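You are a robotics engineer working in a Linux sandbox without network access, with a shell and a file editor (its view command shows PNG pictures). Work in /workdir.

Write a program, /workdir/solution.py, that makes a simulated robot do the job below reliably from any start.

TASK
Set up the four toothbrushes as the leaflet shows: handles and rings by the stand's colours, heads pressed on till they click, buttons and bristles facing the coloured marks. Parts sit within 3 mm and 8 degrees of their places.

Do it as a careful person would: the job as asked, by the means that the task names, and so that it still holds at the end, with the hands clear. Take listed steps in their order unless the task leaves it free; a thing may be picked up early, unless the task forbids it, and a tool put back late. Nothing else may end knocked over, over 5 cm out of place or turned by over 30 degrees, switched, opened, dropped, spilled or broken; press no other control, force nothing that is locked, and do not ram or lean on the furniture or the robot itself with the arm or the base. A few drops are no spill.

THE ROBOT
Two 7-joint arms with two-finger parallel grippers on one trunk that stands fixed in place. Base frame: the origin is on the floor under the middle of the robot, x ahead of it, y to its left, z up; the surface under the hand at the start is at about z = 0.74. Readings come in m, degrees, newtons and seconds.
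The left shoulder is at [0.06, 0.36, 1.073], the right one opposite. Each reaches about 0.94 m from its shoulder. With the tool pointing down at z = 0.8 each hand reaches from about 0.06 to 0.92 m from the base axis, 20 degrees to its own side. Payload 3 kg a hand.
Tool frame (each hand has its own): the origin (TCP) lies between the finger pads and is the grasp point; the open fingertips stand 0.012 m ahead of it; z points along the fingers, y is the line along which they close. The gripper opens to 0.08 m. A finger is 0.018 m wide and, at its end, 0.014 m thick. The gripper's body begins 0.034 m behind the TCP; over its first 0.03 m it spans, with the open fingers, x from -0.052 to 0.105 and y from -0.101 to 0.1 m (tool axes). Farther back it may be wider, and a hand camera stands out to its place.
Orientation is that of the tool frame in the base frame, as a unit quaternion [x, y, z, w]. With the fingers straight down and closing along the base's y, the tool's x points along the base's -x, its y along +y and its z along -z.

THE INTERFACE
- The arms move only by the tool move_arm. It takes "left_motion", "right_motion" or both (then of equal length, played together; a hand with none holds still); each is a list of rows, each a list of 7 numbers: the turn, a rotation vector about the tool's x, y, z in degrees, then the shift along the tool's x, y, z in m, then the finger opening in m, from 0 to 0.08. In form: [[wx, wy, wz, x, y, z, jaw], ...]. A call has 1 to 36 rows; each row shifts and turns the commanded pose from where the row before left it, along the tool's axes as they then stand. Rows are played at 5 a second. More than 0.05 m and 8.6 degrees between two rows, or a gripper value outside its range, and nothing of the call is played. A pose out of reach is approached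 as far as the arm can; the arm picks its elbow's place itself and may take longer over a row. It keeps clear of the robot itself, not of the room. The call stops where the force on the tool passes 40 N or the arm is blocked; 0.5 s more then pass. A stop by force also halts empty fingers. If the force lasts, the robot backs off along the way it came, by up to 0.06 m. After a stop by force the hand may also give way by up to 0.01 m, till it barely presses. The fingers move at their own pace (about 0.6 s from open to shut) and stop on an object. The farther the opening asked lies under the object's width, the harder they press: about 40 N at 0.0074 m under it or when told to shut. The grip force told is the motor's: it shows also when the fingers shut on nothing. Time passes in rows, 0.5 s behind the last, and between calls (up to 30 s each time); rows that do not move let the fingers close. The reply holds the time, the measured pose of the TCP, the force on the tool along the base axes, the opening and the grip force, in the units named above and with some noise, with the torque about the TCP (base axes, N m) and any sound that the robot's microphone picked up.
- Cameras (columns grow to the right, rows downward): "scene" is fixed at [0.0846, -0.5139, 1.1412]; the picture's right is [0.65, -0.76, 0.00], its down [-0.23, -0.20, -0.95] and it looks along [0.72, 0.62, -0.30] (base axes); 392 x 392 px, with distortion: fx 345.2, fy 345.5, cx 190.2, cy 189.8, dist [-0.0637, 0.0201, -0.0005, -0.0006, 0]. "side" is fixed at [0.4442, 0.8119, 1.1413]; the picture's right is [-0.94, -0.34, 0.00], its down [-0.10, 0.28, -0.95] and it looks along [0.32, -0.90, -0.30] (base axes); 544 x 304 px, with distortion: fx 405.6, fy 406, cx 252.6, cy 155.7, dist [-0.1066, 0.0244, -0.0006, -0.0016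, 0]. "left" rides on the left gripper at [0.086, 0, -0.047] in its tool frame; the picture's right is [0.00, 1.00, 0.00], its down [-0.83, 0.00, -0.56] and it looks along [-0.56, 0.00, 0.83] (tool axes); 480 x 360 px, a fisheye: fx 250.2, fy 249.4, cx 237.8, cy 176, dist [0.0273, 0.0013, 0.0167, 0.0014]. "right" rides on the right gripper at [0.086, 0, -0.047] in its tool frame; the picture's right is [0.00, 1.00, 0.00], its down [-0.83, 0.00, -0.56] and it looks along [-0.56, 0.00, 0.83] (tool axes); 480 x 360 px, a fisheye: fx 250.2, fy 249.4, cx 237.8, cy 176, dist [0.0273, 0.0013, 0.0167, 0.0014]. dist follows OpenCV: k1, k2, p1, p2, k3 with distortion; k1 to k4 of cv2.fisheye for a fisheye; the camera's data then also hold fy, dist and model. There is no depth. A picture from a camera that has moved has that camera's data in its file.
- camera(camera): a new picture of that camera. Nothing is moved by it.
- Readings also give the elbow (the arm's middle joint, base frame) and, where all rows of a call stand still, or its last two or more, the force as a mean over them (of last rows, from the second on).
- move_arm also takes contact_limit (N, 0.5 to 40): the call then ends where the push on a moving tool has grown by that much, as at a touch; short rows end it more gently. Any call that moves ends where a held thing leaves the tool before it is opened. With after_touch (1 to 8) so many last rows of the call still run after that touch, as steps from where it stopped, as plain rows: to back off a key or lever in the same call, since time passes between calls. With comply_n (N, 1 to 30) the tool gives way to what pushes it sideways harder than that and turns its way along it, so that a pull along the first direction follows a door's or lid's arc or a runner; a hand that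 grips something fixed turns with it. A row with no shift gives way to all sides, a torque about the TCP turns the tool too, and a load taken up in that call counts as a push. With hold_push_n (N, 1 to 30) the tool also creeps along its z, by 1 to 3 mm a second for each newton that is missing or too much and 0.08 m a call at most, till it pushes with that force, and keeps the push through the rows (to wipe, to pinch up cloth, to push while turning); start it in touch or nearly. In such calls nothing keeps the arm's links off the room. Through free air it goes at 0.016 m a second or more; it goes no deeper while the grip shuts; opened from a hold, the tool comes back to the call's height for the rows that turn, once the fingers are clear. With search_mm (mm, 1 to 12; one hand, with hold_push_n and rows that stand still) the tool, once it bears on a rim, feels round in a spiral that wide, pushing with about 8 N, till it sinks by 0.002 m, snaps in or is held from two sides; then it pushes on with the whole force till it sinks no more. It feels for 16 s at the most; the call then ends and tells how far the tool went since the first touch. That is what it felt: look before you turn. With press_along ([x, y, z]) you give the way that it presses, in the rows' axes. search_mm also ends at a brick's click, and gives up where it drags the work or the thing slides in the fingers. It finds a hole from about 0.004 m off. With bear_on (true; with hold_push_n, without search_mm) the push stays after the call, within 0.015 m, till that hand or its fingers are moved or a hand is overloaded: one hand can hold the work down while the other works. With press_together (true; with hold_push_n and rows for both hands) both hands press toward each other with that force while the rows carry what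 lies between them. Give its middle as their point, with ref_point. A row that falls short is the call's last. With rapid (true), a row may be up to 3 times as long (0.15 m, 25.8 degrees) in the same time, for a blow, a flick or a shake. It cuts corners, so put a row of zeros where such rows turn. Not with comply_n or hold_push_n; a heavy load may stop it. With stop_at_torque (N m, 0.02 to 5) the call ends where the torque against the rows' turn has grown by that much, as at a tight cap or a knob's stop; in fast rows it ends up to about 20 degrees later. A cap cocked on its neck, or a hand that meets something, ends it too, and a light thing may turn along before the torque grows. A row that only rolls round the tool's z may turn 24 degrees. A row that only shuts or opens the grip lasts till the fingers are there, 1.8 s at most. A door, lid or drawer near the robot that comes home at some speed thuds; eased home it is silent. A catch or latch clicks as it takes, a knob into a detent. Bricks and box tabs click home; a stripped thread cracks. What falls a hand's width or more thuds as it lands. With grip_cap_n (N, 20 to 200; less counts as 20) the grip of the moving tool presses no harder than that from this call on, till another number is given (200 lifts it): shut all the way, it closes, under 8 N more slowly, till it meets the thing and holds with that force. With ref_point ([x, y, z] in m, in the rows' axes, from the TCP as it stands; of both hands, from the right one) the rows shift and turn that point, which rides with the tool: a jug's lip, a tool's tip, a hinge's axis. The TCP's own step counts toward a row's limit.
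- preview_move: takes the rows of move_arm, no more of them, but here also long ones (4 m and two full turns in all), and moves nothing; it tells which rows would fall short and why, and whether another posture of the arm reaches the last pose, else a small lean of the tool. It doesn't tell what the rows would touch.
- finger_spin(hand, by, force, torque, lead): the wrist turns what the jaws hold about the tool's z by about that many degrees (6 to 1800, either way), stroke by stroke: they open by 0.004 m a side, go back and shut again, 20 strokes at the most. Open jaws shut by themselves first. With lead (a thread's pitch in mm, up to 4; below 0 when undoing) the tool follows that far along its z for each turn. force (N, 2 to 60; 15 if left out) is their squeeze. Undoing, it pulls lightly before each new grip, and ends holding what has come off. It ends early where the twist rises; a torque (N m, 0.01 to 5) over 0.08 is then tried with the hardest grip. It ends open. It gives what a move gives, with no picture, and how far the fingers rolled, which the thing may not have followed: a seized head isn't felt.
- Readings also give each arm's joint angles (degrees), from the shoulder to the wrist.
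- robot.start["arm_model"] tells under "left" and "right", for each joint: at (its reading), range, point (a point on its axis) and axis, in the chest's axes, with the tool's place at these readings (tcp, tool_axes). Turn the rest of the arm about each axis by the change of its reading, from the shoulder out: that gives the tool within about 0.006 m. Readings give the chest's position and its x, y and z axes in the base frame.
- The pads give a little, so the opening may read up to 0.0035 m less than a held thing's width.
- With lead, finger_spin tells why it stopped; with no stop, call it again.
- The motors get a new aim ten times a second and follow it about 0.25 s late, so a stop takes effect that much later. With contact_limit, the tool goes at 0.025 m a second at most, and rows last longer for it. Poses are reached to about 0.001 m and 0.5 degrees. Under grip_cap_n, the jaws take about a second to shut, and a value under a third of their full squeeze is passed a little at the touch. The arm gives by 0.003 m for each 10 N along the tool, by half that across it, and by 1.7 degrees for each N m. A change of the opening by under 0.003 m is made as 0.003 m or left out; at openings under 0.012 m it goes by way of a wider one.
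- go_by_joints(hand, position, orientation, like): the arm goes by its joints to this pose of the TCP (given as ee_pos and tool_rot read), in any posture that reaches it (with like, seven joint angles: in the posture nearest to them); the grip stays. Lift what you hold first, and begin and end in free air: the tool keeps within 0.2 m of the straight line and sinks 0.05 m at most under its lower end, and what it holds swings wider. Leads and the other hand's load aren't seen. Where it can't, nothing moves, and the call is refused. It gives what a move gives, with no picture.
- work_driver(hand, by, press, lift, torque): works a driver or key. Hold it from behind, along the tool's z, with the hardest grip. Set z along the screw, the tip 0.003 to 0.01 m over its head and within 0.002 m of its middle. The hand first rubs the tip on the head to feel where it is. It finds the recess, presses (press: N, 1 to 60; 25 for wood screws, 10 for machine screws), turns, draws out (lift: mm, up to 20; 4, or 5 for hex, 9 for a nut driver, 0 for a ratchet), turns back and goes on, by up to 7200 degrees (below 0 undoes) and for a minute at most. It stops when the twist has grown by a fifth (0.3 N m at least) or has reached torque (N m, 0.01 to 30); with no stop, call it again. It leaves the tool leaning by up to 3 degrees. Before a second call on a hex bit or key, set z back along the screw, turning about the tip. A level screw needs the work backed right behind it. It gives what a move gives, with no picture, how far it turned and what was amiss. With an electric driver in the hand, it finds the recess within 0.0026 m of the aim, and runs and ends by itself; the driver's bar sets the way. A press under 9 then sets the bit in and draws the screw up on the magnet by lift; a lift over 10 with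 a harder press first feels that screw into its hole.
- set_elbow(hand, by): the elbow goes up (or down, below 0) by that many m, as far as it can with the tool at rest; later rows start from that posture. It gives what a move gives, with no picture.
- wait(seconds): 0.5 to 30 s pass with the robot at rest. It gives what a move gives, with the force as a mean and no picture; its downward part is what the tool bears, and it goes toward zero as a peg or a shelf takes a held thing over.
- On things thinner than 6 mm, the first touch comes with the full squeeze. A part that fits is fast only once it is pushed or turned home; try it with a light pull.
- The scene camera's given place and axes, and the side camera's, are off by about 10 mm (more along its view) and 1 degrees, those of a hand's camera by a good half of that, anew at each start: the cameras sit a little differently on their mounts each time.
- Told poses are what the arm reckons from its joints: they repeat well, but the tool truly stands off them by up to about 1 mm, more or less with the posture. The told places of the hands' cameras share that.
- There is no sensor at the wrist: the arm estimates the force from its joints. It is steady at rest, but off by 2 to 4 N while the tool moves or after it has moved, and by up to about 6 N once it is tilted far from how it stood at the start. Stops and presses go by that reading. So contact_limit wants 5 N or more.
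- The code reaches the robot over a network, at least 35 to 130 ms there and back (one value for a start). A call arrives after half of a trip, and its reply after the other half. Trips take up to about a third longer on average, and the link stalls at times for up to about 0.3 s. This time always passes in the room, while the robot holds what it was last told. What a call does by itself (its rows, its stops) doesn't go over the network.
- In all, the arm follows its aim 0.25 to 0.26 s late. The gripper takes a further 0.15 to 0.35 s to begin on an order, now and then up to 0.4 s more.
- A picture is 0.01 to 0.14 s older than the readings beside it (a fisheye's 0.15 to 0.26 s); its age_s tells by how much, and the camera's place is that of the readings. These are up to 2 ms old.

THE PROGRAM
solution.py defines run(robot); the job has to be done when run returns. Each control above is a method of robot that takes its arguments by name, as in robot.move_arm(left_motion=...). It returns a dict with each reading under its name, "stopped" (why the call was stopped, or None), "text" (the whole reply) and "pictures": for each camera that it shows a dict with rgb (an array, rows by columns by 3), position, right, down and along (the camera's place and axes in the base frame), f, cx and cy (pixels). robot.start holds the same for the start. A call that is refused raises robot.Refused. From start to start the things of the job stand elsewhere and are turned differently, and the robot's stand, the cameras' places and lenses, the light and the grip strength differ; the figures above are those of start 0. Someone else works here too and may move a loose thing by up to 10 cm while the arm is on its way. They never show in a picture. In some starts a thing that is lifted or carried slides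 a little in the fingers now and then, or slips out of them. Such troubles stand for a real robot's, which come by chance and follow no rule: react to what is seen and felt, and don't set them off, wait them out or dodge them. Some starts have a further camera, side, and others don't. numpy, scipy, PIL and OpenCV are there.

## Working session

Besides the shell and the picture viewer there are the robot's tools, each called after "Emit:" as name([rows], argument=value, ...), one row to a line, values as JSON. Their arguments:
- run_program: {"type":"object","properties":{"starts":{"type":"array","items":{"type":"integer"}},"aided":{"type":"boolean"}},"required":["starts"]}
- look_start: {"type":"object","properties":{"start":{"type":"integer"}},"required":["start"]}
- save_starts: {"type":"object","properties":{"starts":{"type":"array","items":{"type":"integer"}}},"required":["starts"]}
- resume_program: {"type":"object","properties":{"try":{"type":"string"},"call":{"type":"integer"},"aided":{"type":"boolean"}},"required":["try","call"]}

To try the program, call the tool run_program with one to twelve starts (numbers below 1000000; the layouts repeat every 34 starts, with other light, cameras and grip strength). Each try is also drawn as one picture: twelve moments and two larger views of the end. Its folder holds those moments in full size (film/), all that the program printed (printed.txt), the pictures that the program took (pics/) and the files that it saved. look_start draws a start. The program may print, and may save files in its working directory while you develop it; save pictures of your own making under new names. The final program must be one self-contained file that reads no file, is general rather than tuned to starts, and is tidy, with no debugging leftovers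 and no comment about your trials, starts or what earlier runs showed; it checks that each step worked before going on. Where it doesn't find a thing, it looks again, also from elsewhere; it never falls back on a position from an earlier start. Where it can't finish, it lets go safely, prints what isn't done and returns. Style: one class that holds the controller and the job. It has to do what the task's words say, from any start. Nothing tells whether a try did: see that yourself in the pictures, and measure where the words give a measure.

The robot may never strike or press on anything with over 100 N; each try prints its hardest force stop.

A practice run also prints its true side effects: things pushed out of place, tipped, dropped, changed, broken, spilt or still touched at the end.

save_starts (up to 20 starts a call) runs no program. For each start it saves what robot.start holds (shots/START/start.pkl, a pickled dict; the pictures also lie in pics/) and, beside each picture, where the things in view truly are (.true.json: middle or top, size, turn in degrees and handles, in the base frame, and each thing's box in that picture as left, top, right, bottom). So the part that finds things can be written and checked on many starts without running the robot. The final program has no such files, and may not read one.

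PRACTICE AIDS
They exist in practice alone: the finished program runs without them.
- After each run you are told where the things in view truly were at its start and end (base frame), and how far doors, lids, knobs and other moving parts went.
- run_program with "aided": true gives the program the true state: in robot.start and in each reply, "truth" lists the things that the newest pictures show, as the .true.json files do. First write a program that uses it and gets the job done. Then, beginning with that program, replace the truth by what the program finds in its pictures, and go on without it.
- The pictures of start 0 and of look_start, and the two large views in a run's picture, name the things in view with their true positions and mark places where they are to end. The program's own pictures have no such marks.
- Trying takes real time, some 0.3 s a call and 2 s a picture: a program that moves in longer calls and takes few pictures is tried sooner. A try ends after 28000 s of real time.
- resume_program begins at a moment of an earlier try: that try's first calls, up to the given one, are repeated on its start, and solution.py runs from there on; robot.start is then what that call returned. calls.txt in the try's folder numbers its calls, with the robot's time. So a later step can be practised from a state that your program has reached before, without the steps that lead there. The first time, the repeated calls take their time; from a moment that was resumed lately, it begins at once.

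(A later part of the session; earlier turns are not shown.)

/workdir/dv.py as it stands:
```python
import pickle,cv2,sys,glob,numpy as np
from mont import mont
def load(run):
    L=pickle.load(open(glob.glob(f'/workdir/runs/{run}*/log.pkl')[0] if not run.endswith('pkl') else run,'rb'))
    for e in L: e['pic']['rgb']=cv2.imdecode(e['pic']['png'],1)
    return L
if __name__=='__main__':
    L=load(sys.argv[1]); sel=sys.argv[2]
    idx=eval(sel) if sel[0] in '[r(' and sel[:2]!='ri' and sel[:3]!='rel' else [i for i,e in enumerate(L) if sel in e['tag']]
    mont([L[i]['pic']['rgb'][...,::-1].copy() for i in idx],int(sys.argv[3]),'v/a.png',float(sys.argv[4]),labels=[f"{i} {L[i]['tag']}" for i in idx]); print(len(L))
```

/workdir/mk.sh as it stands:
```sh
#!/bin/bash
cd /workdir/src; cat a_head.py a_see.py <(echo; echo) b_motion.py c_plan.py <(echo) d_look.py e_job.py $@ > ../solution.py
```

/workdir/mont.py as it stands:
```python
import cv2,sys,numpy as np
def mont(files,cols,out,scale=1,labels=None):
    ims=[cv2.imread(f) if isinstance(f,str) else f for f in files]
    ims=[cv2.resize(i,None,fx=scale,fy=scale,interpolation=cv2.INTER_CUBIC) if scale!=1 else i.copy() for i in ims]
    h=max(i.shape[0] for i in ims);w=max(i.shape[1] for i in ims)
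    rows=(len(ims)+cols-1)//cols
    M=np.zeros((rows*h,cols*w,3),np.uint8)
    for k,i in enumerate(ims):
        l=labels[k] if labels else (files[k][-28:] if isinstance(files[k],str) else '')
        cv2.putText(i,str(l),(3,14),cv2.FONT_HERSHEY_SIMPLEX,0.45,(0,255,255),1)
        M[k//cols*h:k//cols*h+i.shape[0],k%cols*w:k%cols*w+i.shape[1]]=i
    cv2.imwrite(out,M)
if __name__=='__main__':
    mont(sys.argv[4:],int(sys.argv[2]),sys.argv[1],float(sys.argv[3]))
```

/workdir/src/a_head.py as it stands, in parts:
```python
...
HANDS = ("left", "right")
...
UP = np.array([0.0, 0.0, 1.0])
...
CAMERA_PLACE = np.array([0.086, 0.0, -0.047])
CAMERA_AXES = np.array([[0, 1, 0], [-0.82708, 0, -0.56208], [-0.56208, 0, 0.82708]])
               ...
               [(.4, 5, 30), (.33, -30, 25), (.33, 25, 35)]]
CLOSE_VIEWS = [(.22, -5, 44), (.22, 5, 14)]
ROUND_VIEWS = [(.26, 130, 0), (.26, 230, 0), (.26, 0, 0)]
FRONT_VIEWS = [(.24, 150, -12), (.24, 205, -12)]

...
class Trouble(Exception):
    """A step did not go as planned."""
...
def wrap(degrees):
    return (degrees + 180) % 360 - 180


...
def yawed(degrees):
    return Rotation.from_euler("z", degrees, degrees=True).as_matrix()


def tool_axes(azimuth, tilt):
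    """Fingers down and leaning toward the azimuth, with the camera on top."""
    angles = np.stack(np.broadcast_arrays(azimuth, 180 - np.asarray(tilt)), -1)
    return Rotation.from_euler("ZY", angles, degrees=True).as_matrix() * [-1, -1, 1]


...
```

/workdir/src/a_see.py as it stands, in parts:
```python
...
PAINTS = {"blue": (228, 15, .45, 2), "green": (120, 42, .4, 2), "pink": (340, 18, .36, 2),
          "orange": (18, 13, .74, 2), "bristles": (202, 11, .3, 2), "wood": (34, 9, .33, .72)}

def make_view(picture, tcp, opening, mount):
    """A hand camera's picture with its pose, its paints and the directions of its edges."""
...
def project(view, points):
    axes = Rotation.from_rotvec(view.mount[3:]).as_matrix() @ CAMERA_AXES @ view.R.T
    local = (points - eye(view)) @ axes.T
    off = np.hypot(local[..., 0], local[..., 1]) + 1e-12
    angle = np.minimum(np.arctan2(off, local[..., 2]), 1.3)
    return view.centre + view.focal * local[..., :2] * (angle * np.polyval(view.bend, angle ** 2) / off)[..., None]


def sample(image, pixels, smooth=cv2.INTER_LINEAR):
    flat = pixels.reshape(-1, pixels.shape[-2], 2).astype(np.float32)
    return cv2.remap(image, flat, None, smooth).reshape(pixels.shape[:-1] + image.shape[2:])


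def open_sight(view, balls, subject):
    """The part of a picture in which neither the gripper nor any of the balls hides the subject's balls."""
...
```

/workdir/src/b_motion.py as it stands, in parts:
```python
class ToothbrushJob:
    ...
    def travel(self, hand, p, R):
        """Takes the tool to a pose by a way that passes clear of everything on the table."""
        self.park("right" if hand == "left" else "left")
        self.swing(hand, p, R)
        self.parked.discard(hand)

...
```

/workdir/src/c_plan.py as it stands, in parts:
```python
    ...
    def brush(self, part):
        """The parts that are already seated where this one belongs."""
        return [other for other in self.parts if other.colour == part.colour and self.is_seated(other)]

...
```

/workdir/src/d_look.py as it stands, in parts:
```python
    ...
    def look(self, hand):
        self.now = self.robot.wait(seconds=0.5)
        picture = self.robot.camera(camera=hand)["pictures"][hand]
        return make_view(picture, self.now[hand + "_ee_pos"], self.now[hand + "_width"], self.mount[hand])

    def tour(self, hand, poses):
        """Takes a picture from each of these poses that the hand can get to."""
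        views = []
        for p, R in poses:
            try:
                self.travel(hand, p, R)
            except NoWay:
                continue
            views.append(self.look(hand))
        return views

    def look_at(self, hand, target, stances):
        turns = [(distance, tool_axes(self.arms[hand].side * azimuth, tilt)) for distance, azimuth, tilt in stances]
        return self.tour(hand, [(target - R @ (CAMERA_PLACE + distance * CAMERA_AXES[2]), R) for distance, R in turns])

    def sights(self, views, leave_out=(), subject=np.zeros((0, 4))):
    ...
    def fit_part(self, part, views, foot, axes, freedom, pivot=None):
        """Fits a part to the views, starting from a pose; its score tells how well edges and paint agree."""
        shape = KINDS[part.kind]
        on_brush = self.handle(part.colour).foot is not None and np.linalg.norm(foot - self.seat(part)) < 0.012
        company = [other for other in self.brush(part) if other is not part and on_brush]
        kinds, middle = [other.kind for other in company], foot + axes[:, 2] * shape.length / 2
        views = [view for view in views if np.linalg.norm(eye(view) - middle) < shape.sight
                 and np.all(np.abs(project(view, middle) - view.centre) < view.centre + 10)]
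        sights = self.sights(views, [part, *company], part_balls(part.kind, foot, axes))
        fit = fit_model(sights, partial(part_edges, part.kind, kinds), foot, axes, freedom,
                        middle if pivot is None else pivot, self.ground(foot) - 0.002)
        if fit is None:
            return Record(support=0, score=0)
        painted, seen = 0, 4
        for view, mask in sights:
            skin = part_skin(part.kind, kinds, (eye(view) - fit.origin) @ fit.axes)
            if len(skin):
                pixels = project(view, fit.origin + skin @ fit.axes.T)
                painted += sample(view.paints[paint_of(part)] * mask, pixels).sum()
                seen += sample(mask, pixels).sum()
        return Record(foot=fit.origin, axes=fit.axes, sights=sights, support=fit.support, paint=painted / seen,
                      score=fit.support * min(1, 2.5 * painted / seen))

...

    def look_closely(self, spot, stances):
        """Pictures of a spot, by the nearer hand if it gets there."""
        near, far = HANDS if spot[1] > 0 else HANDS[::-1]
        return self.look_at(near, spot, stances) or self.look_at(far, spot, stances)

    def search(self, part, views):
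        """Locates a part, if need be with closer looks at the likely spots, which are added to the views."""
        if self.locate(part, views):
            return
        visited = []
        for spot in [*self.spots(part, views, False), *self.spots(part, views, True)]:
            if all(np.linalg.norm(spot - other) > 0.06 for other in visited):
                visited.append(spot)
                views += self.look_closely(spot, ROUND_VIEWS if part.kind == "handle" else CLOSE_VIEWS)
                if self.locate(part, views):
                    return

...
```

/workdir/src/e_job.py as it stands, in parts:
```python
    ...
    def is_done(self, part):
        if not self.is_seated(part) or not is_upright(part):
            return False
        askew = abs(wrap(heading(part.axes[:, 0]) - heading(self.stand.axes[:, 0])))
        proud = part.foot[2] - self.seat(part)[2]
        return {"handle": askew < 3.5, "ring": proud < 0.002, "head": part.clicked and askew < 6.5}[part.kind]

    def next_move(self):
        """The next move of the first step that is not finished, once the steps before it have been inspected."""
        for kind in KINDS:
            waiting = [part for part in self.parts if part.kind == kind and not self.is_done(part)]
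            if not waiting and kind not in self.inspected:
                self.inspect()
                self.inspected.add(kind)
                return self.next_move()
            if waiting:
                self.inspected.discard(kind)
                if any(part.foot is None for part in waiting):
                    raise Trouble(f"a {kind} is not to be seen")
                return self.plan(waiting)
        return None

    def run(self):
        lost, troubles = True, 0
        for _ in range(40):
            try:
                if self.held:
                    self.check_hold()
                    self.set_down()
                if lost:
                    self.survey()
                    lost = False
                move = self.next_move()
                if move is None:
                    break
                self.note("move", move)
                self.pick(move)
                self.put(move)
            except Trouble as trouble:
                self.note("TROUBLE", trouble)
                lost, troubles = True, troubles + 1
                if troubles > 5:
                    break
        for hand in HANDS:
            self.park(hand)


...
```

```bash
cd /workdir/src && cat > t_o.py <<'E'
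from tj import *
def dviews(run):
    L=load(run)
    for e in L: e['v']=make_view(e['pic'],e['now'][e['cam']+'_ee_pos'],e['now'][e['cam']+'_width'],e['mount'])
    return L
if __name__=='__main__':
  ims=[]
  for run,idx in (('014_start205',[13,14,63,64]),('014_start204',[14,15,80,81,198,199])):
    L=dviews(run)
    for i in idx:
        e=L[i]; v=e['v']; t=[t for t in e['truth'] if t['name']=='orange marker ring']
        if not t: continue
        c=project(v,np.array(t[0]['centre'])).round().astype(int); r=22
        im=v.image[c[1]-r:c[1]+r,c[0]-r:c[0]+r]; hsv=cv2.cvtColor(im,cv2.COLOR_RGB2HSV)
        up=lambda a: cv2.resize(a,(176,176),interpolation=cv2.INTER_NEAREST)
        ims.append(np.vstack([up(np.clip(im*1.3,0,255).astype(np.uint8)[...,::-1]),up(cv2.applyColorMap(np.clip(wrap(hsv[...,0])*255/50,0,255).astype(np.uint8),cv2.COLORMAP_JET)),up(cv2.applyColorMap(np.clip(hsv[...,1]*255,0,255).astype(np.uint8),cv2.COLORMAP_JET))]))
  cv2.imwrite('/workdir/v/a.png',np.hstack(ims))
E
python t_o.py
```

```text
(no output)
```

View /workdir/v/a.png

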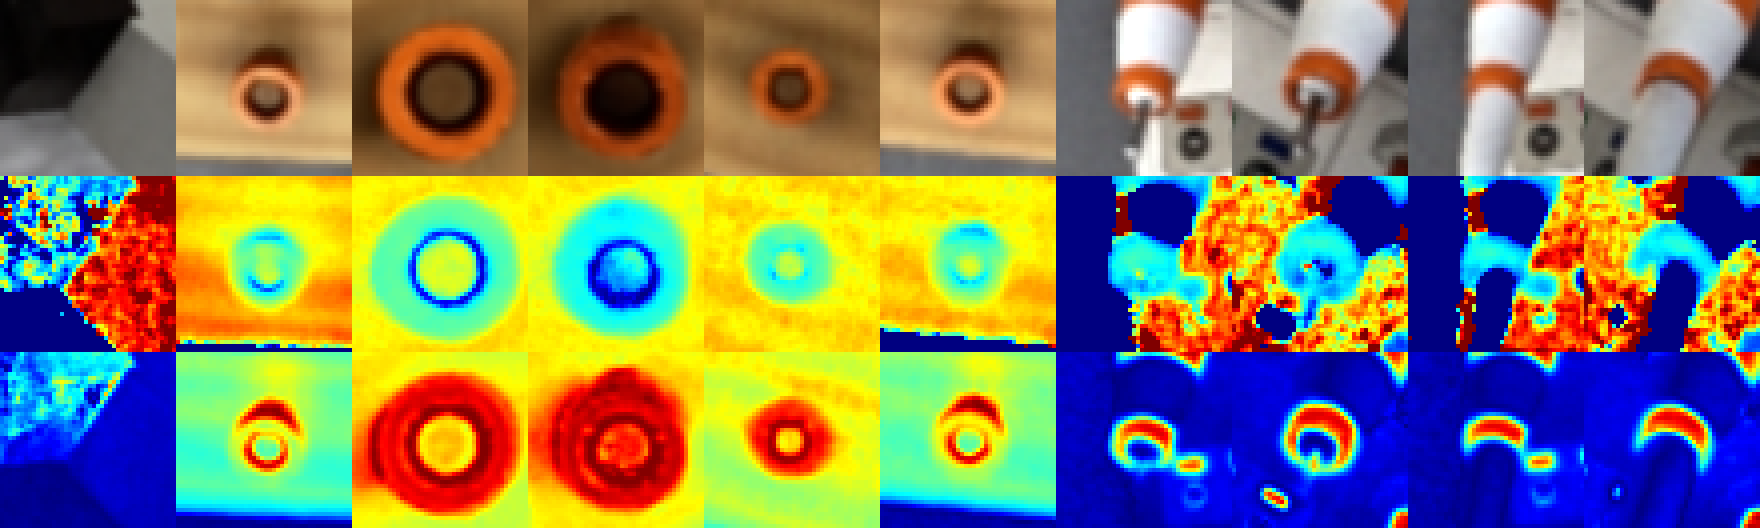

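```bash
cd /workdir && python dv.py runs/014_start205/log.pkl '[13,14,47,48]' 4 0.7 && cd src && cat > t_o2.py <<'E'
from t_o import *
import json
for f in sorted(glob.glob('/workdir/runs/01[234]_*/log.pkl')):
    L=load(f); out={}
    for e in L[:17]:
        if e['cam'] not in HANDS or not e.get('truth'): continue
        h=e['cam']; v=make_view(e['pic'],e['now'][h+'_ee_pos'],e['now'][h+'_width'],np.zeros(6)); hsv=cv2.cvtColor(v.image,cv2.COLOR_RGB2HSV)
        m=open_sight(v,np.zeros((0,4)),np.zeros((0,4)))
        for t in e['truth']:
            if t['name'] in('brush head board','orange toothbrush handle') and 'box' in t:
                pass
            c=np.array(t['centre'])
            if t['name']=='brush head board':
                g=np.stack(np.meshgrid(np.linspace(-.04,.04,20),np.linspace(-.085,.085,30),[0]),-1).reshape(-1,3)@yawed(t['yaw']-90).T+c*[1,1,0]+[0,0,.754]
            elif t['name']=='orange toothbrush handle': g=c+np.linspace(-.05,.02,40)[:,None]*UP
            else: continue
            u=project(v,g); q=sample(hsv,u)[sample(m,u)>.99]; q=q[(q[:,0]<60)&(q[:,1]>.3)]
            if len(q)>30: out.setdefault((h,t['name'][:6]),[]).append(np.percentile(q[:,0],[10,50,90]))
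    print(f[14:-8],' | '.join('%s %s %s'%(k[0][0],k[1],np.r_[np.min(v,0)[:2],np.max(v,0)[1:]].round().astype(int)) for k,v in sorted(out.items())))
E
python t_o2.py
```

```text
120
012_start0 l brush  [31 33 34 35] | l orange [14 15 20 20] | r brush  [25 32 33 35] | r orange [17 18 20 21]
012_start3 l brush  [31 34 35 37] | l orange [19 20 23 23] | r brush  [31 33 34 38] | r orange [23 23 25 25]
012_start6 l brush  [30 33 36 38] | l orange [20 20 21 21] | r brush  [31 32 35 37] | r orange [20 21 23 24]
013_start1 l brush  [30 34 34 37] | l orange [18 19 21 21] | r brush  [31 32 34 36] | r orange [20 21 25 25]
013_start10 l brush  [31 33 33 35] | l orange [17 19 22 23] | r brush  [31 32 34 37] | r orange [21 21 24 25]
013_start12 l brush  [32 36 36 39] | l orange [19 20 23 23] | r brush  [31 33 36 38] | r orange [19 20 25 25]
013_start13 l brush  [29 33 33 37] | l orange [17 18 20 21] | r brush  [30 31 34 38] | r orange [20 21 21 22]
013_start14 l brush  [31 33 34 35] | l orange [18 20 22 22] | r brush  [30 32 34 36] | r orange [20 21 22 23]
013_start2 l brush  [31 34 35 37] | l orange [19 19 22 23] | r brush  [31 32 35 37] | r orange [19 20 22 22]
013_start4 l brush  [29 33 33 37] | l orange [19 20 23 24] | r brush  [30 32 33 35] | r orange [19 19 21 22]
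013_start7 l brush  [31 35 37 41] | l orange [20 20 25 25] | r brush  [26 33 36 38] | r orange [21 21 24 24]
013_start8 l brush  [31 33 34 36] | l orange [20 21 25 27] | r brush  [32 34 35 37] | r orange [21 21 25 26]
013_start9 l brush  [31 36 36 40] | l orange [18 19 20 21] | r brush  [30 34 37 39] | r orange [19 20 21 22]
014_start204 l brush  [30 33 33 36] | l orange [14 16 21 21] | r brush  [29 32 33 35] | r orange [19 19 22 22]
014_start205 l brush  [30 35 36 39] | l orange [16 19 21 22] | r brush  [30 32 34 38] | r orange [22 22 25 25]
```

View /workdir/v/a.png

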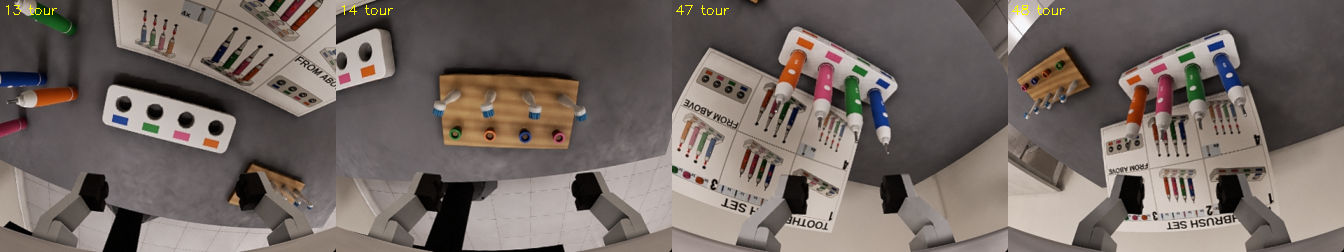

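```bash
cd /workdir/src && python - <<'E'
import re
def sub(f,a,b):
    s=open(f).read(); assert s.count(a)==1,(f,a,s.count(a)); open(f,'w').write(s.replace(a,b))
sub('a_see.py','"orange": (18, 13, .74, 2)','"orange": (17, 11, .42, 2)')
sub('a_head.py','CLOSE_VIEWS = [(.22, -5, 44), (.22, 5, 14)]','CLOSE_VIEWS = [(.22, -5, 44), (.22, 5, 14), (.22, -45, 36), (.22, 45, 36), (.22, 170, 0), (.25, -20, 20)]')
sub('a_head.py','FRONT_VIEWS = [(.24, 150, -12), (.24, 205, -12)]','FRONT_VIEWS = [(.24, 150, -12), (.24, 205, -12), (.26, 180, 0), (.26, 140, 0)]')
sub('d_look.py','''    def tour(self, hand, poses):
        """Takes a picture from each of these poses that the hand can get to."""
        views = []
        for p, R in poses:
            try:
                self.travel(hand, p, R)
            except NoWay:
                continue
            views.append(self.look(hand))
        return views

    def look_at(self, hand, target, stances):
        turns = [(distance, tool_axes(self.arms[hand].side * azimuth, tilt)) for distance, azimuth, tilt in stances]
        return self.tour(hand, [(target - R @ (CAMERA_PLACE + distance * CAMERA_AXES[2]), R) for distance, R in turns])
''','''    def tour(self, hand, poses, count=None):
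        """Takes pictures from the first `count` of these poses that the hand can get to."""
        views = []
        for p, R in poses:
            try:
                self.travel(hand, p, R)
            except NoWay:
                continue
            views.append(self.look(hand))
            if len(views) == count:
                break
        return views

    def look_at(self, hand, target, stances, count=None):
        turns = [(distance, tool_axes(self.arms[hand].side * azimuth, tilt)) for distance, azimuth, tilt in stances]
        poses = [(target - R @ (CAMERA_PLACE + distance * CAMERA_AXES[2]), R) for distance, R in turns]
        return self.tour(hand, poses, count)
''')
sub('d_look.py','''    def look_closely(self, spot, stances):
        """Pictures of a spot, by the nearer hand if it gets there."""
        near, far = HANDS if spot[1] > 0 else HANDS[::-1]
        return self.look_at(near, spot, stances) or self.look_at(far, spot, stances)
''','''    def look_closely(self, spot, stances, count=2):
        """Pictures of a spot, by the nearer hand if it gets there."""
        near, far = HANDS if spot[1] > 0 else HANDS[::-1]
        return self.look_at(near, spot, stances, count) or self.look_at(far, spot, stances, count)
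''')
sub('d_look.py','ROUND_VIEWS if part.kind == "handle" else CLOSE_VIEWS)','ROUND_VIEWS if part.kind == "handle" else CLOSE_VIEWS, 3)')
sub('d_look.py','min(1, 2.5 * painted / seen)','min(1, 3.5 * painted / seen)')
sub('e_job.py','''        return {"handle": askew < 3.5, "ring": proud < 0.002, "head": part.clicked and askew < 6.5}[part.kind]''',
'''        if part.kind == "head":
            return part.clicked and askew < 6.5
        covered = any(other.kind == "head" for other in self.brush(part))
        return covered or (askew < 3.5 if part.kind == "handle" else proud < 0.0025)''')
sub('e_job.py','''                    raise Trouble(f"a {kind} is not to be seen")
''','''                    raise Trouble(f"a {kind} is not to be seen")
                if not all(map(is_upright, waiting)):
                    raise Trouble(f"a {kind} is lying")
''')
sub('e_job.py','troubles > 5','troubles > 2')
E
cd .. && ./mk.sh z_dev.py && python -c "import solution"
```

```text
(no output)
```

Emit:
run_program(starts=[205,206,207,208,209,210,211,212], aided=true)

```text
start 205: the program ran to its end; ended at 772 s after 616 calls; force stops 0; side effects: none; picture: runs/015_start205/film.png
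truly, at the start (base frame, m): blue toothbrush handle middle [0.793, 0.245, 0.828], turned -66.0 degrees; blue marker ring middle [0.629, -0.364, 0.768], turned -97.0 degrees; green toothbrush handle middle [0.91, 0.197, 0.828], turned -139.0 degrees; green marker ring middle [0.642, -0.264, 0.768], turned -97.0 degrees; pink toothbrush handle middle [0.676, 0.294, 0.828], turned -65.0 degrees; pink marker ring middle [0.623, -0.413, 0.768], turned -97.0 degrees; orange toothbrush handle middle [0.777, 0.158, 0.828], turned -112.0 degrees; orange marker ring middle [0.636, -0.314, 0.768], turned -97.0 degrees; brush head middle [0.696, -0.271, 0.79], turned -117.0 degrees; brush head middle [0.689, -0.321, 0.79], turned -82.0 degrees; brush head middle [0.683, -0.37, 0.79], turned -97.0 degrees; brush head middle [0.677, -0.421, 0.79], turned -67.0 degrees; brush head board middle [0.66, -0.342, 0.754], turned -97.0 degrees; toothbrush charging stand middle [0.778, -0.05, 0.755], turned -90.0 degrees
truly, at the end (base frame, m): blue toothbrush handle middle [0.786, 0.037, 0.835], turned -90.0 degrees; blue marker ring middle [0.786, 0.037, 0.9], turned -69.0 degrees; green toothbrush handle middle [0.787, -0.022, 0.835], turned -91.0 degrees; green marker ring middle [0.786, -0.021, 0.9], turned -75.0 degrees; pink toothbrush handle middle [0.786, -0.08, 0.835], turned -91.0 degrees; pink marker ring middle [0.786, -0.08, 0.9], turned -108.0 degrees; orange toothbrush handle middle [0.786, -0.137, 0.835], turned -90.0 degrees; orange marker ring middle [0.786, -0.136, 0.9], turned -52.0 degrees; brush head middle [0.784, 0.037, 0.94], turned -90.0 degrees; brush head middle [0.785, -0.022, 0.94], turned -90.0 degrees; brush head middle [0.784, -0.079, 0.94],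 turned -90.0 degrees; brush head middle [0.785, -0.137, 0.94], turned -91.0 degrees; brush head board middle [0.661, -0.343, 0.754], turned -97.0 degrees
moves 14 ['TROUBLE the arm was stopped on its way', 'TROUBLE the ring is not in the fingers']

start 206: the program ran to its end; ended at 1019 s after 758 calls; force stops 0; side effects: none; picture: runs/015_start206/film.png
truly, at the start (base frame, m): blue toothbrush handle middle [0.601, 0.293, 0.828], turned -86.0 degrees; blue marker ring middle [0.619, -0.157, 0.768], turned -70.0 degrees; green toothbrush handle middle [0.732, 0.491, 0.828], turned -112.0 degrees; green marker ring middle [0.585, -0.063, 0.768], turned -70.0 degrees; pink toothbrush handle middle [0.633, 0.434, 0.828], turned -68.0 degrees; pink marker ring middle [0.636, -0.204, 0.768], turned -70.0 degrees; orange toothbrush handle middle [0.666, 0.267, 0.828], turned -127.0 degrees; orange marker ring middle [0.602, -0.11, 0.768], turned -70.0 degrees; brush head middle [0.635, -0.044, 0.79], turned -90.0 degrees; brush head middle [0.653, -0.092, 0.79], turned -55.0 degrees; brush head middle [0.67, -0.138, 0.79], turned -70.0 degrees; brush head middle [0.688, -0.186, 0.79], turned -40.0 degrees; brush head board middle [0.637, -0.124, 0.754], turned -70.0 degrees; toothbrush charging stand middle [0.778, 0.1, 0.755], turned -90.0 degrees
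truly, at the end (base frame, m): blue toothbrush handle middle [0.787, 0.187, 0.835], turned -91.0 degrees; blue marker ring middle [0.787, 0.187, 0.9], turned -84.0 degrees; green toothbrush handle middle [0.786, 0.13, 0.835], turned -89.0 degrees; green marker ring middle [0.786, 0.129, 0.9], turned -59.0 degrees; pink toothbrush handle middle [0.787, 0.071, 0.835], turned -90.0 degrees; pink marker ring middle [0.786, 0.071, 0.9], turned -44.0 degrees; orange toothbrush handle middle [0.787, 0.013, 0.835], turned -91.0 degrees; orange marker ring middle [0.786, 0.013, 0.9], turned -75.0 degrees; brush head middle [0.785, 0.187, 0.94], turned -90.0 degrees; brush head middle [0.784, 0.129, 0.94], turned -91.0 degrees; brush head middle [0.785, 0.071, 0.94], turned -92.0 degrees; brush head middle [0.785, 0.013, 0.94], turned -90.0 degrees
moves 15 ['TROUBLE the pink ring does not go in']

start 207: the program ran to its end; ended at 970 s after 682 calls; force stops 9, the hardest at 70 N; side effects: none; picture: runs/015_start207/film.png
truly, at the start (base frame, m): blue toothbrush handle middle [0.594, 0.117, 0.828], turned -93.0 degrees; blue marker ring middle [0.747, -0.338, 0.768], turned -70.0 degrees; green toothbrush handle middle [0.937, 0.234, 0.828], turned -118.0 degrees; green marker ring middle [0.712, -0.244, 0.768], turned -70.0 degrees; pink toothbrush handle middle [0.789, 0.302, 0.828], turned -55.0 degrees; pink marker ring middle [0.764, -0.385, 0.768], turned -70.0 degrees; orange toothbrush handle middle [0.83, 0.155, 0.828], turned -91.0 degrees; orange marker ring middle [0.73, -0.291, 0.768], turned -70.0 degrees; brush head middle [0.763, -0.225, 0.79], turned -90.0 degrees; brush head middle [0.781, -0.272, 0.79], turned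 -55.0 degrees; brush head middle [0.798, -0.319, 0.79], turned -70.0 degrees; brush head middle [0.816, -0.367, 0.79], turned -40.0 degrees; toothbrush charging stand middle [0.778, -0.05, 0.755], turned -90.0 degrees; brush head board middle [0.764, -0.305, 0.754], turned -70.0 degrees
truly, at the end (base frame, m): blue toothbrush handle middle [0.832, 0.032, 0.835], turned -104.0 degrees; blue marker ring middle [0.831, 0.033, 0.9], turned -75.0 degrees; green toothbrush handle middle [0.679, 0.066, 0.754], turned -7.0 degrees; green marker ring middle [0.672, 0.002, 0.753], turned -7.0 degrees; pink toothbrush handle middle [0.805, -0.08, 0.835], turned -106.0 degrees; pink marker ring middle [0.805, -0.08, 0.9], turned -81.0 degrees; orange toothbrush handle middle [0.792, -0.136, 0.835], turned -104.0 degrees; orange marker ring middle [0.792, -0.137, 0.9], turned -86.0 degrees; brush head middle [0.83, 0.033, 0.94], turned -102.0 degrees; brush head middle [0.668, -0.038, 0.752], turned -7.0 degrees; brush head middle [0.804, -0.08, 0.94], turned -103.0 degrees; brush head middle [0.79, -0.136, 0.94], turned -104.0 degrees
moves 12 ['TROUBLE the green handle is not where it was', 'TROUBLE a handle is not to be seen', 'TROUBLE a handle is not to be seen']

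start 208: the program ran to its end; ended at 892 s after 723 calls; force stops 0; side effects: none; picture: runs/015_start208/film.png
truly, at the start (base frame, m): blue toothbrush handle middle [0.716, 0.182, 0.828], turned -82.0 degrees; blue marker ring middle [0.644, -0.231, 0.768], turned -86.0 degrees; green toothbrush handle middle [0.936, 0.3, 0.828], turned -98.0 degrees; green marker ring middle [0.638, -0.131, 0.768], turned -86.0 degrees; pink toothbrush handle middle [0.746, 0.372, 0.828], turned -94.0 degrees; pink marker ring middle [0.647, -0.281, 0.768], turned -86.0 degrees; orange toothbrush handle middle [0.777, 0.194, 0.828], turned -73.0 degrees; orange marker ring middle [0.641, -0.181, 0.768], turned -86.0 degrees; brush head middle [0.692, -0.127, 0.79], turned -106.0 degrees; brush head middle [0.695, -0.178, 0.79], turned -71.0 degrees; brush head middle [0.698, -0.227, 0.79], turned -86.0 degrees; brush head middle [0.702, -0.278, 0.79], turned -56.0 degrees; brush head board middle [0.671, -0.204, 0.754], turned -86.0 degrees; toothbrush charging stand middle [0.828, 0.0, 0.755], turned -90.0 degrees
truly, at the end (base frame, m): blue toothbrush handle middle [0.836, 0.087, 0.835], turned -92.0 degrees; blue marker ring middle [0.837, 0.088, 0.9], turned -71.0 degrees; green toothbrush handle middle [0.836, 0.028, 0.835], turned -92.0 degrees; green marker ring middle [0.836, 0.029, 0.9], turned -56.0 degrees; pink toothbrush handle middle [0.836, -0.029, 0.835], turned -89.0 degrees; pink marker ring middle [0.836, -0.028, 0.9], turned -124.0 degrees; orange toothbrush handle middle [0.835, -0.088, 0.835], turned -90.0 degrees; orange marker ring middle [0.835, -0.088, 0.9], turned -64.0 degrees; brush head middle [0.835,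 0.087, 0.94], turned -91.0 degrees; brush head middle [0.835, 0.028, 0.94], turned -91.0 degrees; brush head middle [0.663, -0.261, 0.761], turned 107.0 degrees; brush head middle [0.834, -0.088, 0.94], turned -90.0 degrees
moves 15 ['TROUBLE the pink ring does not go in', 'TROUBLE the arm was stopped on its way', 'TROUBLE the head is not in the fingers']

start 209: the program ran to its end; ended at 1013 s after 804 calls; force stops 0; side effects: none; picture: runs/015_start209/film.png
truly, at the start (base frame, m): blue toothbrush handle middle [0.726, 0.299, 0.828], turned -70.0 degrees; blue marker ring middle [0.751, -0.303, 0.768], turned -57.0 degrees; green toothbrush handle middle [0.76, 0.364, 0.828], turned -140.0 degrees; green marker ring middle [0.697, -0.219, 0.768], turned -57.0 degrees; pink toothbrush handle middle [0.704, 0.424, 0.828], turned -43.0 degrees; pink marker ring middle [0.778, -0.345, 0.768], turned -57.0 degrees; orange toothbrush handle middle [0.737, 0.228, 0.828], turned -70.0 degrees; orange marker ring middle [0.724, -0.261, 0.768], turned -57.0 degrees; brush head middle [0.742, -0.189, 0.79], turned -77.0 degrees; brush head middle [0.77, -0.232, 0.79], turned -42.0 degrees; brush head middle [0.797, -0.274, 0.79], turned -57.0 degrees; brush head middle [0.825, -0.316, 0.79], turned -27.0 degrees; brush head board middle [0.761, -0.267, 0.754], turned -57.0 degrees; toothbrush charging stand middle [0.778, 0.05, 0.755], turned -90.0 degrees
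truly, at the end (base frame, m): blue toothbrush handle middle [0.786, 0.137, 0.835], turned -90.0 degrees; blue marker ring middle [0.785, 0.137, 0.9], turned -63.0 degrees; green toothbrush handle middle [0.786, 0.079, 0.835], turned -90.0 degrees; green marker ring middle [0.786, 0.079, 0.9], turned -47.0 degrees; pink toothbrush handle middle [0.786, 0.021, 0.835], turned -89.0 degrees; pink marker ring middle [0.786, 0.021, 0.9], turned -67.0 degrees; orange toothbrush handle middle [0.787, -0.037, 0.835], turned -89.0 degrees; orange marker ring middle [0.786, -0.037, 0.9], turned -72.0 degrees; brush head middle [0.784, 0.137, 0.94], turned -89.0 degrees; brush head middle [0.784, 0.079, 0.94], turned -90.0 degrees; brush head middle [0.784, 0.021, 0.94], turned -90.0 degrees; brush head middle [0.785, -0.037, 0.94], turned -90.0 degrees
moves 16 ['TROUBLE the green ring does not go in', 'TROUBLE the green ring is not where it was']

start 210: the program ran to its end; ended at 816 s after 657 calls; force stops 0; side effects: none; picture: runs/015_start210/film.png
truly, at the start (base frame, m): blue toothbrush handle middle [0.774, 0.297, 0.828], turned -45.0 degrees; blue marker ring middle [0.737, -0.255, 0.768], turned -77.0 degrees; green toothbrush handle middle [0.98, 0.417, 0.828], turned -115.0 degrees; green marker ring middle [0.714, -0.158, 0.768], turned -77.0 degrees; pink toothbrush handle middle [0.785, 0.387, 0.828], turned -48.0 degrees; pink marker ring middle [0.749, -0.304, 0.768], turned -77.0 degrees; orange toothbrush handle middle [0.722, 0.228, 0.828], turned -135.0 degrees; orange marker ring middle [0.726, -0.206, 0.768], turned -77.0 degrees; brush head middle [0.767, -0.145, 0.79], turned -97.0 degrees; brush head middle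 [0.779, -0.194, 0.79], turned -62.0 degrees; brush head middle [0.79, -0.242, 0.79], turned -77.0 degrees; brush head middle [0.802, -0.292, 0.79], turned -47.0 degrees; brush head board middle [0.759, -0.224, 0.754], turned -77.0 degrees
truly, at the end (base frame, m): blue toothbrush handle middle [0.836, 0.187, 0.835], turned -91.0 degrees; blue marker ring middle [0.836, 0.187, 0.9], turned -58.0 degrees; green toothbrush handle middle [0.837, 0.128, 0.835], turned -89.0 degrees; green marker ring middle [0.837, 0.128, 0.9], turned -52.0 degrees; pink toothbrush handle middle [0.836, 0.071, 0.835], turned -90.0 degrees; pink marker ring middle [0.836, 0.072, 0.9], turned -63.0 degrees; orange toothbrush handle middle [0.836, 0.012, 0.835], turned -91.0 degrees; orange marker ring middle [0.835, 0.013, 0.9], turned -78.0 degrees; brush head middle [0.834, 0.187, 0.94], turned -90.0 degrees; brush head middle [0.835, 0.128, 0.94], turned -89.0 degrees; brush head middle [0.834, 0.071, 0.94], turned -90.0 degrees; brush head middle [0.834, 0.012, 0.94], turned -90.0 degrees
moves 16 []

start 211: the program ran to its end; ended at 273 s after 176 calls; force stops 0; side effects: none; picture: runs/015_start211/film.png
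truly, at the start (base frame, m): blue toothbrush handle middle [0.743, 0.177, 0.828], turned -30.0 degrees; blue marker ring middle [0.608, -0.212, 0.768], turned -89.0 degrees; green toothbrush handle middle [0.864, 0.374, 0.828], turned -134.0 degrees; green marker ring middle [0.606, -0.112, 0.768], turned -89.0 degrees; pink toothbrush handle middle [0.602, 0.217, 0.828], turned -83.0 degrees; pink marker ring middle [0.609, -0.262, 0.768], turned -89.0 degrees; orange toothbrush handle middle [0.886, 0.201, 0.828], turned -131.0 degrees; orange marker ring middle [0.607, -0.162, 0.768], turned -89.0 degrees; brush head middle [0.66, -0.111, 0.79], turned -109.0 degrees; brush head middle [0.661, -0.162, 0.79], turned -74.0 degrees; brush head middle [0.662, -0.211, 0.79], turned -89.0 degrees; brush head middle [0.663, -0.262, 0.79], turned -59.0 degrees; brush head board middle [0.635, -0.187, 0.754], turned -89.0 degrees; toothbrush charging stand middle [0.778, 0.0, 0.755], turned -90.0 degrees
truly, at the end (base frame, m): blue toothbrush handle middle [0.832, 0.121, 0.754], turned 177.0 degrees; blue marker ring middle [0.608, -0.212, 0.768], turned -89.0 degrees; green toothbrush handle middle [0.785, 0.029, 0.836], turned -94.0 degrees; green marker ring middle [0.606, -0.112, 0.768], turned -89.0 degrees; pink toothbrush handle middle [0.786, -0.028, 0.836], turned -90.0 degrees; pink marker ring middle [0.609, -0.262, 0.768], turned -89.0 degrees; orange toothbrush handle middle [0.886, 0.201, 0.828], turned -131.0 degrees; orange marker ring middle [0.607, -0.162, 0.768], turned -89.0 degrees; brush head middle [0.66, -0.111, 0.79], turned -109.0 degrees; brush head middle [0.661, -0.162, 0.79], turned -74.0 degrees; brush head middle [0.662, -0.211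, 0.79], turned -89.0 degrees; brush head middle [0.663, -0.262, 0.79], turned -59.0 degrees
moves 3 ['TROUBLE the arm was stopped on its way', 'TROUBLE the handle is not in the fingers', 'TROUBLE a handle is lying']

start 212: the program ran to its end; ended at 697 s after 586 calls; force stops 0; side effects: none; picture: runs/015_start212/film.png
truly, at the start (base frame, m): blue toothbrush handle middle [0.695, 0.359, 0.828], turned -64.0 degrees; blue marker ring middle [0.714, -0.179, 0.768], turned -116.0 degrees; green toothbrush handle middle [0.837, 0.453, 0.828], turned -147.0 degrees; green marker ring middle [0.757, -0.088, 0.768], turned -116.0 degrees; pink toothbrush handle middle [0.775, 0.377, 0.828], turned -46.0 degrees; pink marker ring middle [0.692, -0.224, 0.768], turned -116.0 degrees; orange toothbrush handle middle [0.952, 0.287, 0.828], turned -132.0 degrees; orange marker ring middle [0.735, -0.133, 0.768], turned -116.0 degrees; brush head middle [0.806, -0.111, 0.79], turned -136.0 degrees; brush head middle [0.784, -0.157, 0.79], turned -101.0 degrees; brush head middle [0.763, -0.202, 0.79], turned -116.0 degrees; brush head middle [0.741, -0.248, 0.79], turned -86.0 degrees; brush head board middle [0.75, -0.168, 0.754], turned -116.0 degrees; toothbrush charging stand middle [0.828, 0.15, 0.755], turned -90.0 degrees
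truly, at the end (base frame, m): blue toothbrush handle middle [0.836, 0.236, 0.835], turned -89.0 degrees; blue marker ring middle [0.836, 0.235, 0.9], turned -127.0 degrees; green toothbrush handle middle [0.836, 0.178, 0.835], turned -90.0 degrees; green marker ring middle [0.836, 0.178, 0.9], turned -136.0 degrees; pink toothbrush handle middle [0.836, 0.12, 0.835], turned -90.0 degrees; pink marker ring middle [0.836, 0.12, 0.9], turned -89.0 degrees; orange toothbrush handle middle [0.836, 0.062, 0.835], turned -92.0 degrees; orange marker ring middle [0.836, 0.062, 0.9], turned -98.0 degrees; brush head middle [0.834, 0.236, 0.94], turned -90.0 degrees; brush head middle [0.835, 0.178, 0.94], turned -90.0 degrees; brush head middle [0.835, 0.12, 0.94], turned -91.0 degrees; brush head middle [0.834, 0.062, 0.94], turned -89.0 degrees
moves 14 []
```

```bash
cd /workdir && cat > tr.sh <<'E'
#!/bin/bash
# tr.sh run before after : context of the troubles
grep -v "button\|locate" runs/$1/dev.txt | cut -c1-${4:-140} | grep -B$2 -A$3 "TROUBLE"
E
chmod +x tr.sh; echo 205; ./tr.sh 015_start205 6 8; echo 208;  grep -v "button\|locate" runs/015_start208/dev.txt | cut -c1-170 | tail -12; echo 211; grep -v "button" runs/015_start211/dev.txt | cut -c1-170 | tail -28
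```

```text
205
 273 MOVE green ring right tilt 30 az -25 h 0.0110 turn 35 seat  [0.642 -0.264 0.764]
 283   46 examine sup 0.92 d [-0.3 -0.4 0.0] rot  err [-0.6 -0.9 0.0] 
 285   47 examine sup 0.81 d [0.5 -0.0 0.0] rot  err [-0.1 -0.9 0.0] 
 292   48 examine sup 0.64 d [0.5 0.1 0.0] rot  err [0.4 -0.8 0.0] 
 293    shut z 0.7749 F [2.4 -0.3 3.7] w 0.0161 q [48 44 -35 130 -3 -8 -127]
 295    !! stopped in row 7 (right hand): the held thing left the tool; the commanded pose is now the measured one
 295 TROUBLE the arm was stopped on its way
 295 TROUBLE the ring is not in the fingers
 361 SURVEY bha:[0.5 0.2 -1.7]/1 gha:[0.3 0.9 -1.6]/3 pha:[-0.3 -0.2 -1.1]/0 oha:[-0.4 0.4 -0.9]/1
 361 MOVE green ring left tilt 30 az -50 h 0.0110 turn 35 seat  [0.642 -0.264 0.764]
 371   59 examine sup 0.92 d [-0.1 -0.7 0.0] rot  err [-0.5 -0.8 0.0] 
 373   60 examine sup 0.80 d [0.4 0.2 0.0] rot  err [-0.0 -0.6 0.0] 
 380   61 examine sup 0.66 d [0.2 -0.2 0.0] rot  err [0.1 -0.8 0.0] 
 382    shut z 0.7747 F [-1.6 2.5 1.5] w 0.0161 q [44 72 5 58 -6 20 -181]
 385   62 hold sup 0.72 d [-0.7 1.0 -0.7] rot [2.5 1.8 -0.0] err [-0.8 0.3 -0.1] 
 390   63 hold sup 0.72 d [-0.3 -0.0 -0.1] rot [0.3 1.5 -0.0] err [-0.6 -0.3 -0.7] TILT 3 
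208
 860    !! heard: snap
 860    press 25 z 0.9562 F [-2.0 1.9 25.3] w 0.0078
 863    eased z 0.9564 F [-0.2 2.0 5.3] w 0.0078
 868   141 examine sup 0.84 d [0.0 -1.4 0.0] rot [0.0 0.0 -0.5] err [-0.2 0.6 -0.2] yaw+0 
 868 MOVE pink head right tilt 20 az 9 h 0.0510 turn -3 seat  [0.7 -0.227 0.754]
 876   142 examine sup 0.86 d [0.1 0.1 0.0] rot  err [0.7 -0.2 0.3] yaw-1 
 879   143 examine sup 0.74 d [-0.4 -0.2 0.0] rot  err [0.3 -0.4 0.3] yaw-1 
 885   144 examine sup 0.73 d [-0.6 -0.2 0.0] rot [0.0 0.0 0.7] err [-0.2 -0.6 0.3] yaw-0 
 887    shut z 0.8053 F [1.2 0.3 0.5] w 0.0078 q [12 37 -1 117 -2 6 -175]
 888    !! stopped in row 5 (right hand): the held thing left the tool; the commanded pose is now the measured one
 888 TROUBLE the arm was stopped on its way
 888 TROUBLE the head is not in the fingers
211
 170   27 well ('sup 0.99' [1.1 0.9 -0.8])
 172   28 hold sup 0.85 d [0.1 -0.1 -0.0] rot  err [0.5 -0.7 0.3] yaw-1 
 178    down [0.0 0.0 0.0] 0.1 z 0.8813 F [-1.0 -0.9 2.6] w 0.0248 q [4 51 22 91 -19 3 -187]
 182   29 examine sup 0.83 d [-0.4 0.2 0.0] rot  err [0.3 -0.8 0.3] yaw-0 
 182 MOVE blue handle left tilt 40 az 20 h 0.1330 turn -61 seat  [0.743 0.178 0.74]
 191   30 examine sup 0.72 d [-0.2 -1.3 0.0] rot  err [0.2 -0.4 -0.5] yaw+1 
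 193   31 examine sup 0.71 d [-0.2 -0.1 0.0] rot  err [-0.0 -0.5 -0.5] yaw+1 
 201   32 examine sup 0.73 d [-0.3 -0.3 0.0] rot  err [-0.3 -0.8 -0.5] yaw+1 
 203    shut z 0.8726 F [3.4 1.2 -0.1] w 0.025 q [56 46 -43 112 -10 4 -120]
 206   33 hold sup 0.71 d [0.4 0.6 0.9] rot  err [-0.5 -0.7 0.7] yaw-0 
 209 TROUBLE the arm was stopped on its way
 209 TROUBLE the handle is not in the fingers
 255   41 locate blue handle 1 0.02 [0.74 0.173 0.773] sup 0.12 paint 0.05 hd -113 up 1.00
 255   41 locate blue handle 3 0.30 [0.829 0.174 0.74] sup 0.30 paint 0.35 hd -0 up 1.00
 255   41 locate blue handle 36 0.62 [0.838 0.209 0.754] sup 0.62 paint 0.75 hd 172 up 0.01
 255   41 locate green handle 1 0.79 [0.786 0.028 0.748] sup 0.79 paint 0.59 hd 176 up 1.00
 255   41 locate pink handle 1 0.79 [0.786 -0.029 0.748] sup 0.79 paint 0.79 hd 179 up 1.00
 255   41 locate orange handle 1 0.84 [0.885 0.201 0.74] sup 0.84 paint 0.96 hd 140 up 1.00
 270   43 locate blue ring 1 0.88 [0.609 -0.212 0.764] sup 0.88 paint 0.58 hd 0 up 1.00
 270   43 locate green ring 2 0.77 [0.607 -0.112 0.764] sup 0.77 paint 0.77 hd 0 up 1.00
 270   43 locate pink ring 2 0.79 [0.609 -0.262 0.764] sup 0.79 paint 0.66 hd 0 up 1.00
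 270   43 locate orange ring 1 0.67 [0.606 -0.161 0.754] sup 0.67 paint 0.43 hd 0 up 1.00
 270   43 locate orange head 1 0.90 [0.666 -0.262 0.754] sup 0.90 paint 0.69 hd -150 up 1.00
 270   43 locate green head 2 0.82 [0.664 -0.161 0.754] sup 0.82 paint 0.41 hd -165 up 1.00
 270   43 locate pink head 2 0.85 [0.665 -0.211 0.754] sup 0.85 paint 0.37 hd -178 up 1.00
 270   43 locate blue head 1 0.77 [0.663 -0.111 0.754] sup 0.77 paint 0.78 hd 161 up 1.00
 270 SURVEY gha:[-0.0 -0.6 -0.9]/-5 pha:[-0.1 0.4 -0.8]/-1
 270 TROUBLE a handle is lying
```

```bash
cd /workdir && echo 207; grep -v "button\|locate" runs/015_start207/dev.txt | cut -c1-150 | grep -B24 -A6 -m1 "TROUBLE"
```

```text
207
 582   94 hold sup 0.68 d [-0.2 -0.5 -0.0] rot [-0.3 0.2 1.9] err [0.4 -1.3 0.4] yaw+1 
 582   94 host sup 0.90 d [1.2 -0.1 -1.1] rot  err [0.6 -1.2 -1.0] 
 582   94 host sup 0.51 d [0.9 -0.1 0.0] rot  err [0.5 -1.2 -0.5] yaw-1 
 584   95 hold sup 0.71 d [1.0 -0.0 0.0] rot [0.0 -0.9 -0.7] err [0.8 -1.5 0.3] yaw+1 
 590    down [0.0 0.0 0.0] 11.4 z 0.9657 F [0.9 -2.3 -0.8] w 0.0083 q [25 36 -8 88 -8 41 -140]
 593    press 14 z 0.9602 F [2.1 -2.3 13.8] w 0.0083
 596    !! heard: snap
 596    press 20 z 0.9552 F [-0.4 -3.2 18.8] w 0.0083
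 599    eased z 0.9552 F [-1.5 -1.4 5.0] w 0.0083
 603   96 examine sup 0.69 d [-0.7 0.7 0.0] rot [0.0 0.0 0.4] err [0.1 -0.5 -0.7] yaw+2 
 603 MOVE green head right tilt 30 az 35 h 0.0510 turn -35 seat  [0.782 -0.272 0.754]
 610   97 examine sup 0.85 d [-0.1 0.3 0.0] rot [0.0 0.0 -0.9] err [-0.2 0.1 0.3] yaw-1 
 612   98 examine sup 0.70 d [-0.0 0.1 0.0] rot  err [-0.2 0.2 0.3] yaw-0 
 620   99 examine sup 0.70 d [-0.0 -0.2 0.0] rot [0.0 0.0 0.5] err [-0.2 0.0 0.3] yaw+0 
 622    shut z 0.8051 F [2.0 -2.8 -2.8] w 0.0083 q [-29 56 36 99 -38 11 -192]
 625   100 hold sup 0.74 d [-0.4 0.1 -0.1] rot [0.2 0.2 -0.4] err [-0.7 -0.3 -0.1] yaw-0 
 634   101 hold sup 0.71 d [0.3 -0.0 0.5] rot [0.1 0.2 1.0] err [1.6 -1.1 0.6] yaw+1 
 634   101 host sup 0.76 d [0.2 -0.1 -0.5] rot  err [0.9 -0.6 -1.5] 
 634   101 host sup 0.58 d [0.3 -0.2 0.0] rot  err [0.9 -0.5 -1.0] yaw-0 
 636   102 hold sup 0.81 d [-0.1 0.0 -0.6] rot [-0.0 -0.3 -0.9] err [0.6 -1.1 -0.2] yaw+0 
 642    down [0.0 0.0 0.0] 13.0 z 0.9667 F [2.1 -3.0 0.3] w 0.0083 q [39 42 -16 84 -6 30 -146]
 646   103 hold sup 0.74 d [-0.6 0.1 0.5] rot [0.1 1.3 0.6] err [0.6 -0.9 0.6] yaw+0 TILT 1 
 646   103 host sup 0.38 d [1.9 -1.6 -0.5] rot  err [53.5 -3.1 -27.5] TILT 1 
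 646   103 host sup 0.30 d [1.5 -1.7 0.0] rot  err [54.3 -3.2 -27.0] yaw-0 TILT 1 
 646 TROUBLE the green handle is not where it was
 672   104 hold sup 0.56 d [-2.9 2.3 2.9] rot [9.6 1.5 -24.3] err [-7.7 -8.7 -8.7] yaw-29 TILT 72 [0.33 0.4 0.51]
 681   105 examine sup 0.26 d [-3.0 6.2 0.0] rot [0.0 0.0 2.2] err [-4.1 -7.4 24.3] yaw-20 TILT 91 
 837 SURVEY bha:?
 837 TROUBLE a handle is not to be seen
 970 SURVEY bha:?
 970 TROUBLE a handle is not to be seen
```

```bash
cd /workdir && python dv.py runs/015_start207/log.pkl '[101,102,103,104]' 4 0.75 && grep -n "" runs/015_start207/calls.txt | awk -F: '$0~/ 6[34][0-9]\./' | cut -c1-200 | head -30; head -3 runs/015_start207/calls.txt | cut -c1-300
```

```text
144
506:506 631.0 s go_by_joints
507:507 632.4 s move_arm
508:508 633.5 s wait
509:509 633.7 s camera
510:510 635.0 s move_arm
511:511 636.1 s wait
512:512 636.2 s camera
513:513 637.2 s move_arm
514:514 638.4 s move_arm
515:515 639.2 s move_arm
516:516 640.0 s move_arm
517:517 641.7 s move_arm
518:518 642.9 s move_arm
519:519 644.1 s move_arm
520:520 645.4 s go_by_joints
521:521 646.5 s wait
522:522 646.6 s camera
523:523 647.9 s move_arm
524:524 649.4 s go_by_joints
1 1.2 s move_arm
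2 2.4 s move_arm
3 7.7 s go_by_joints
```

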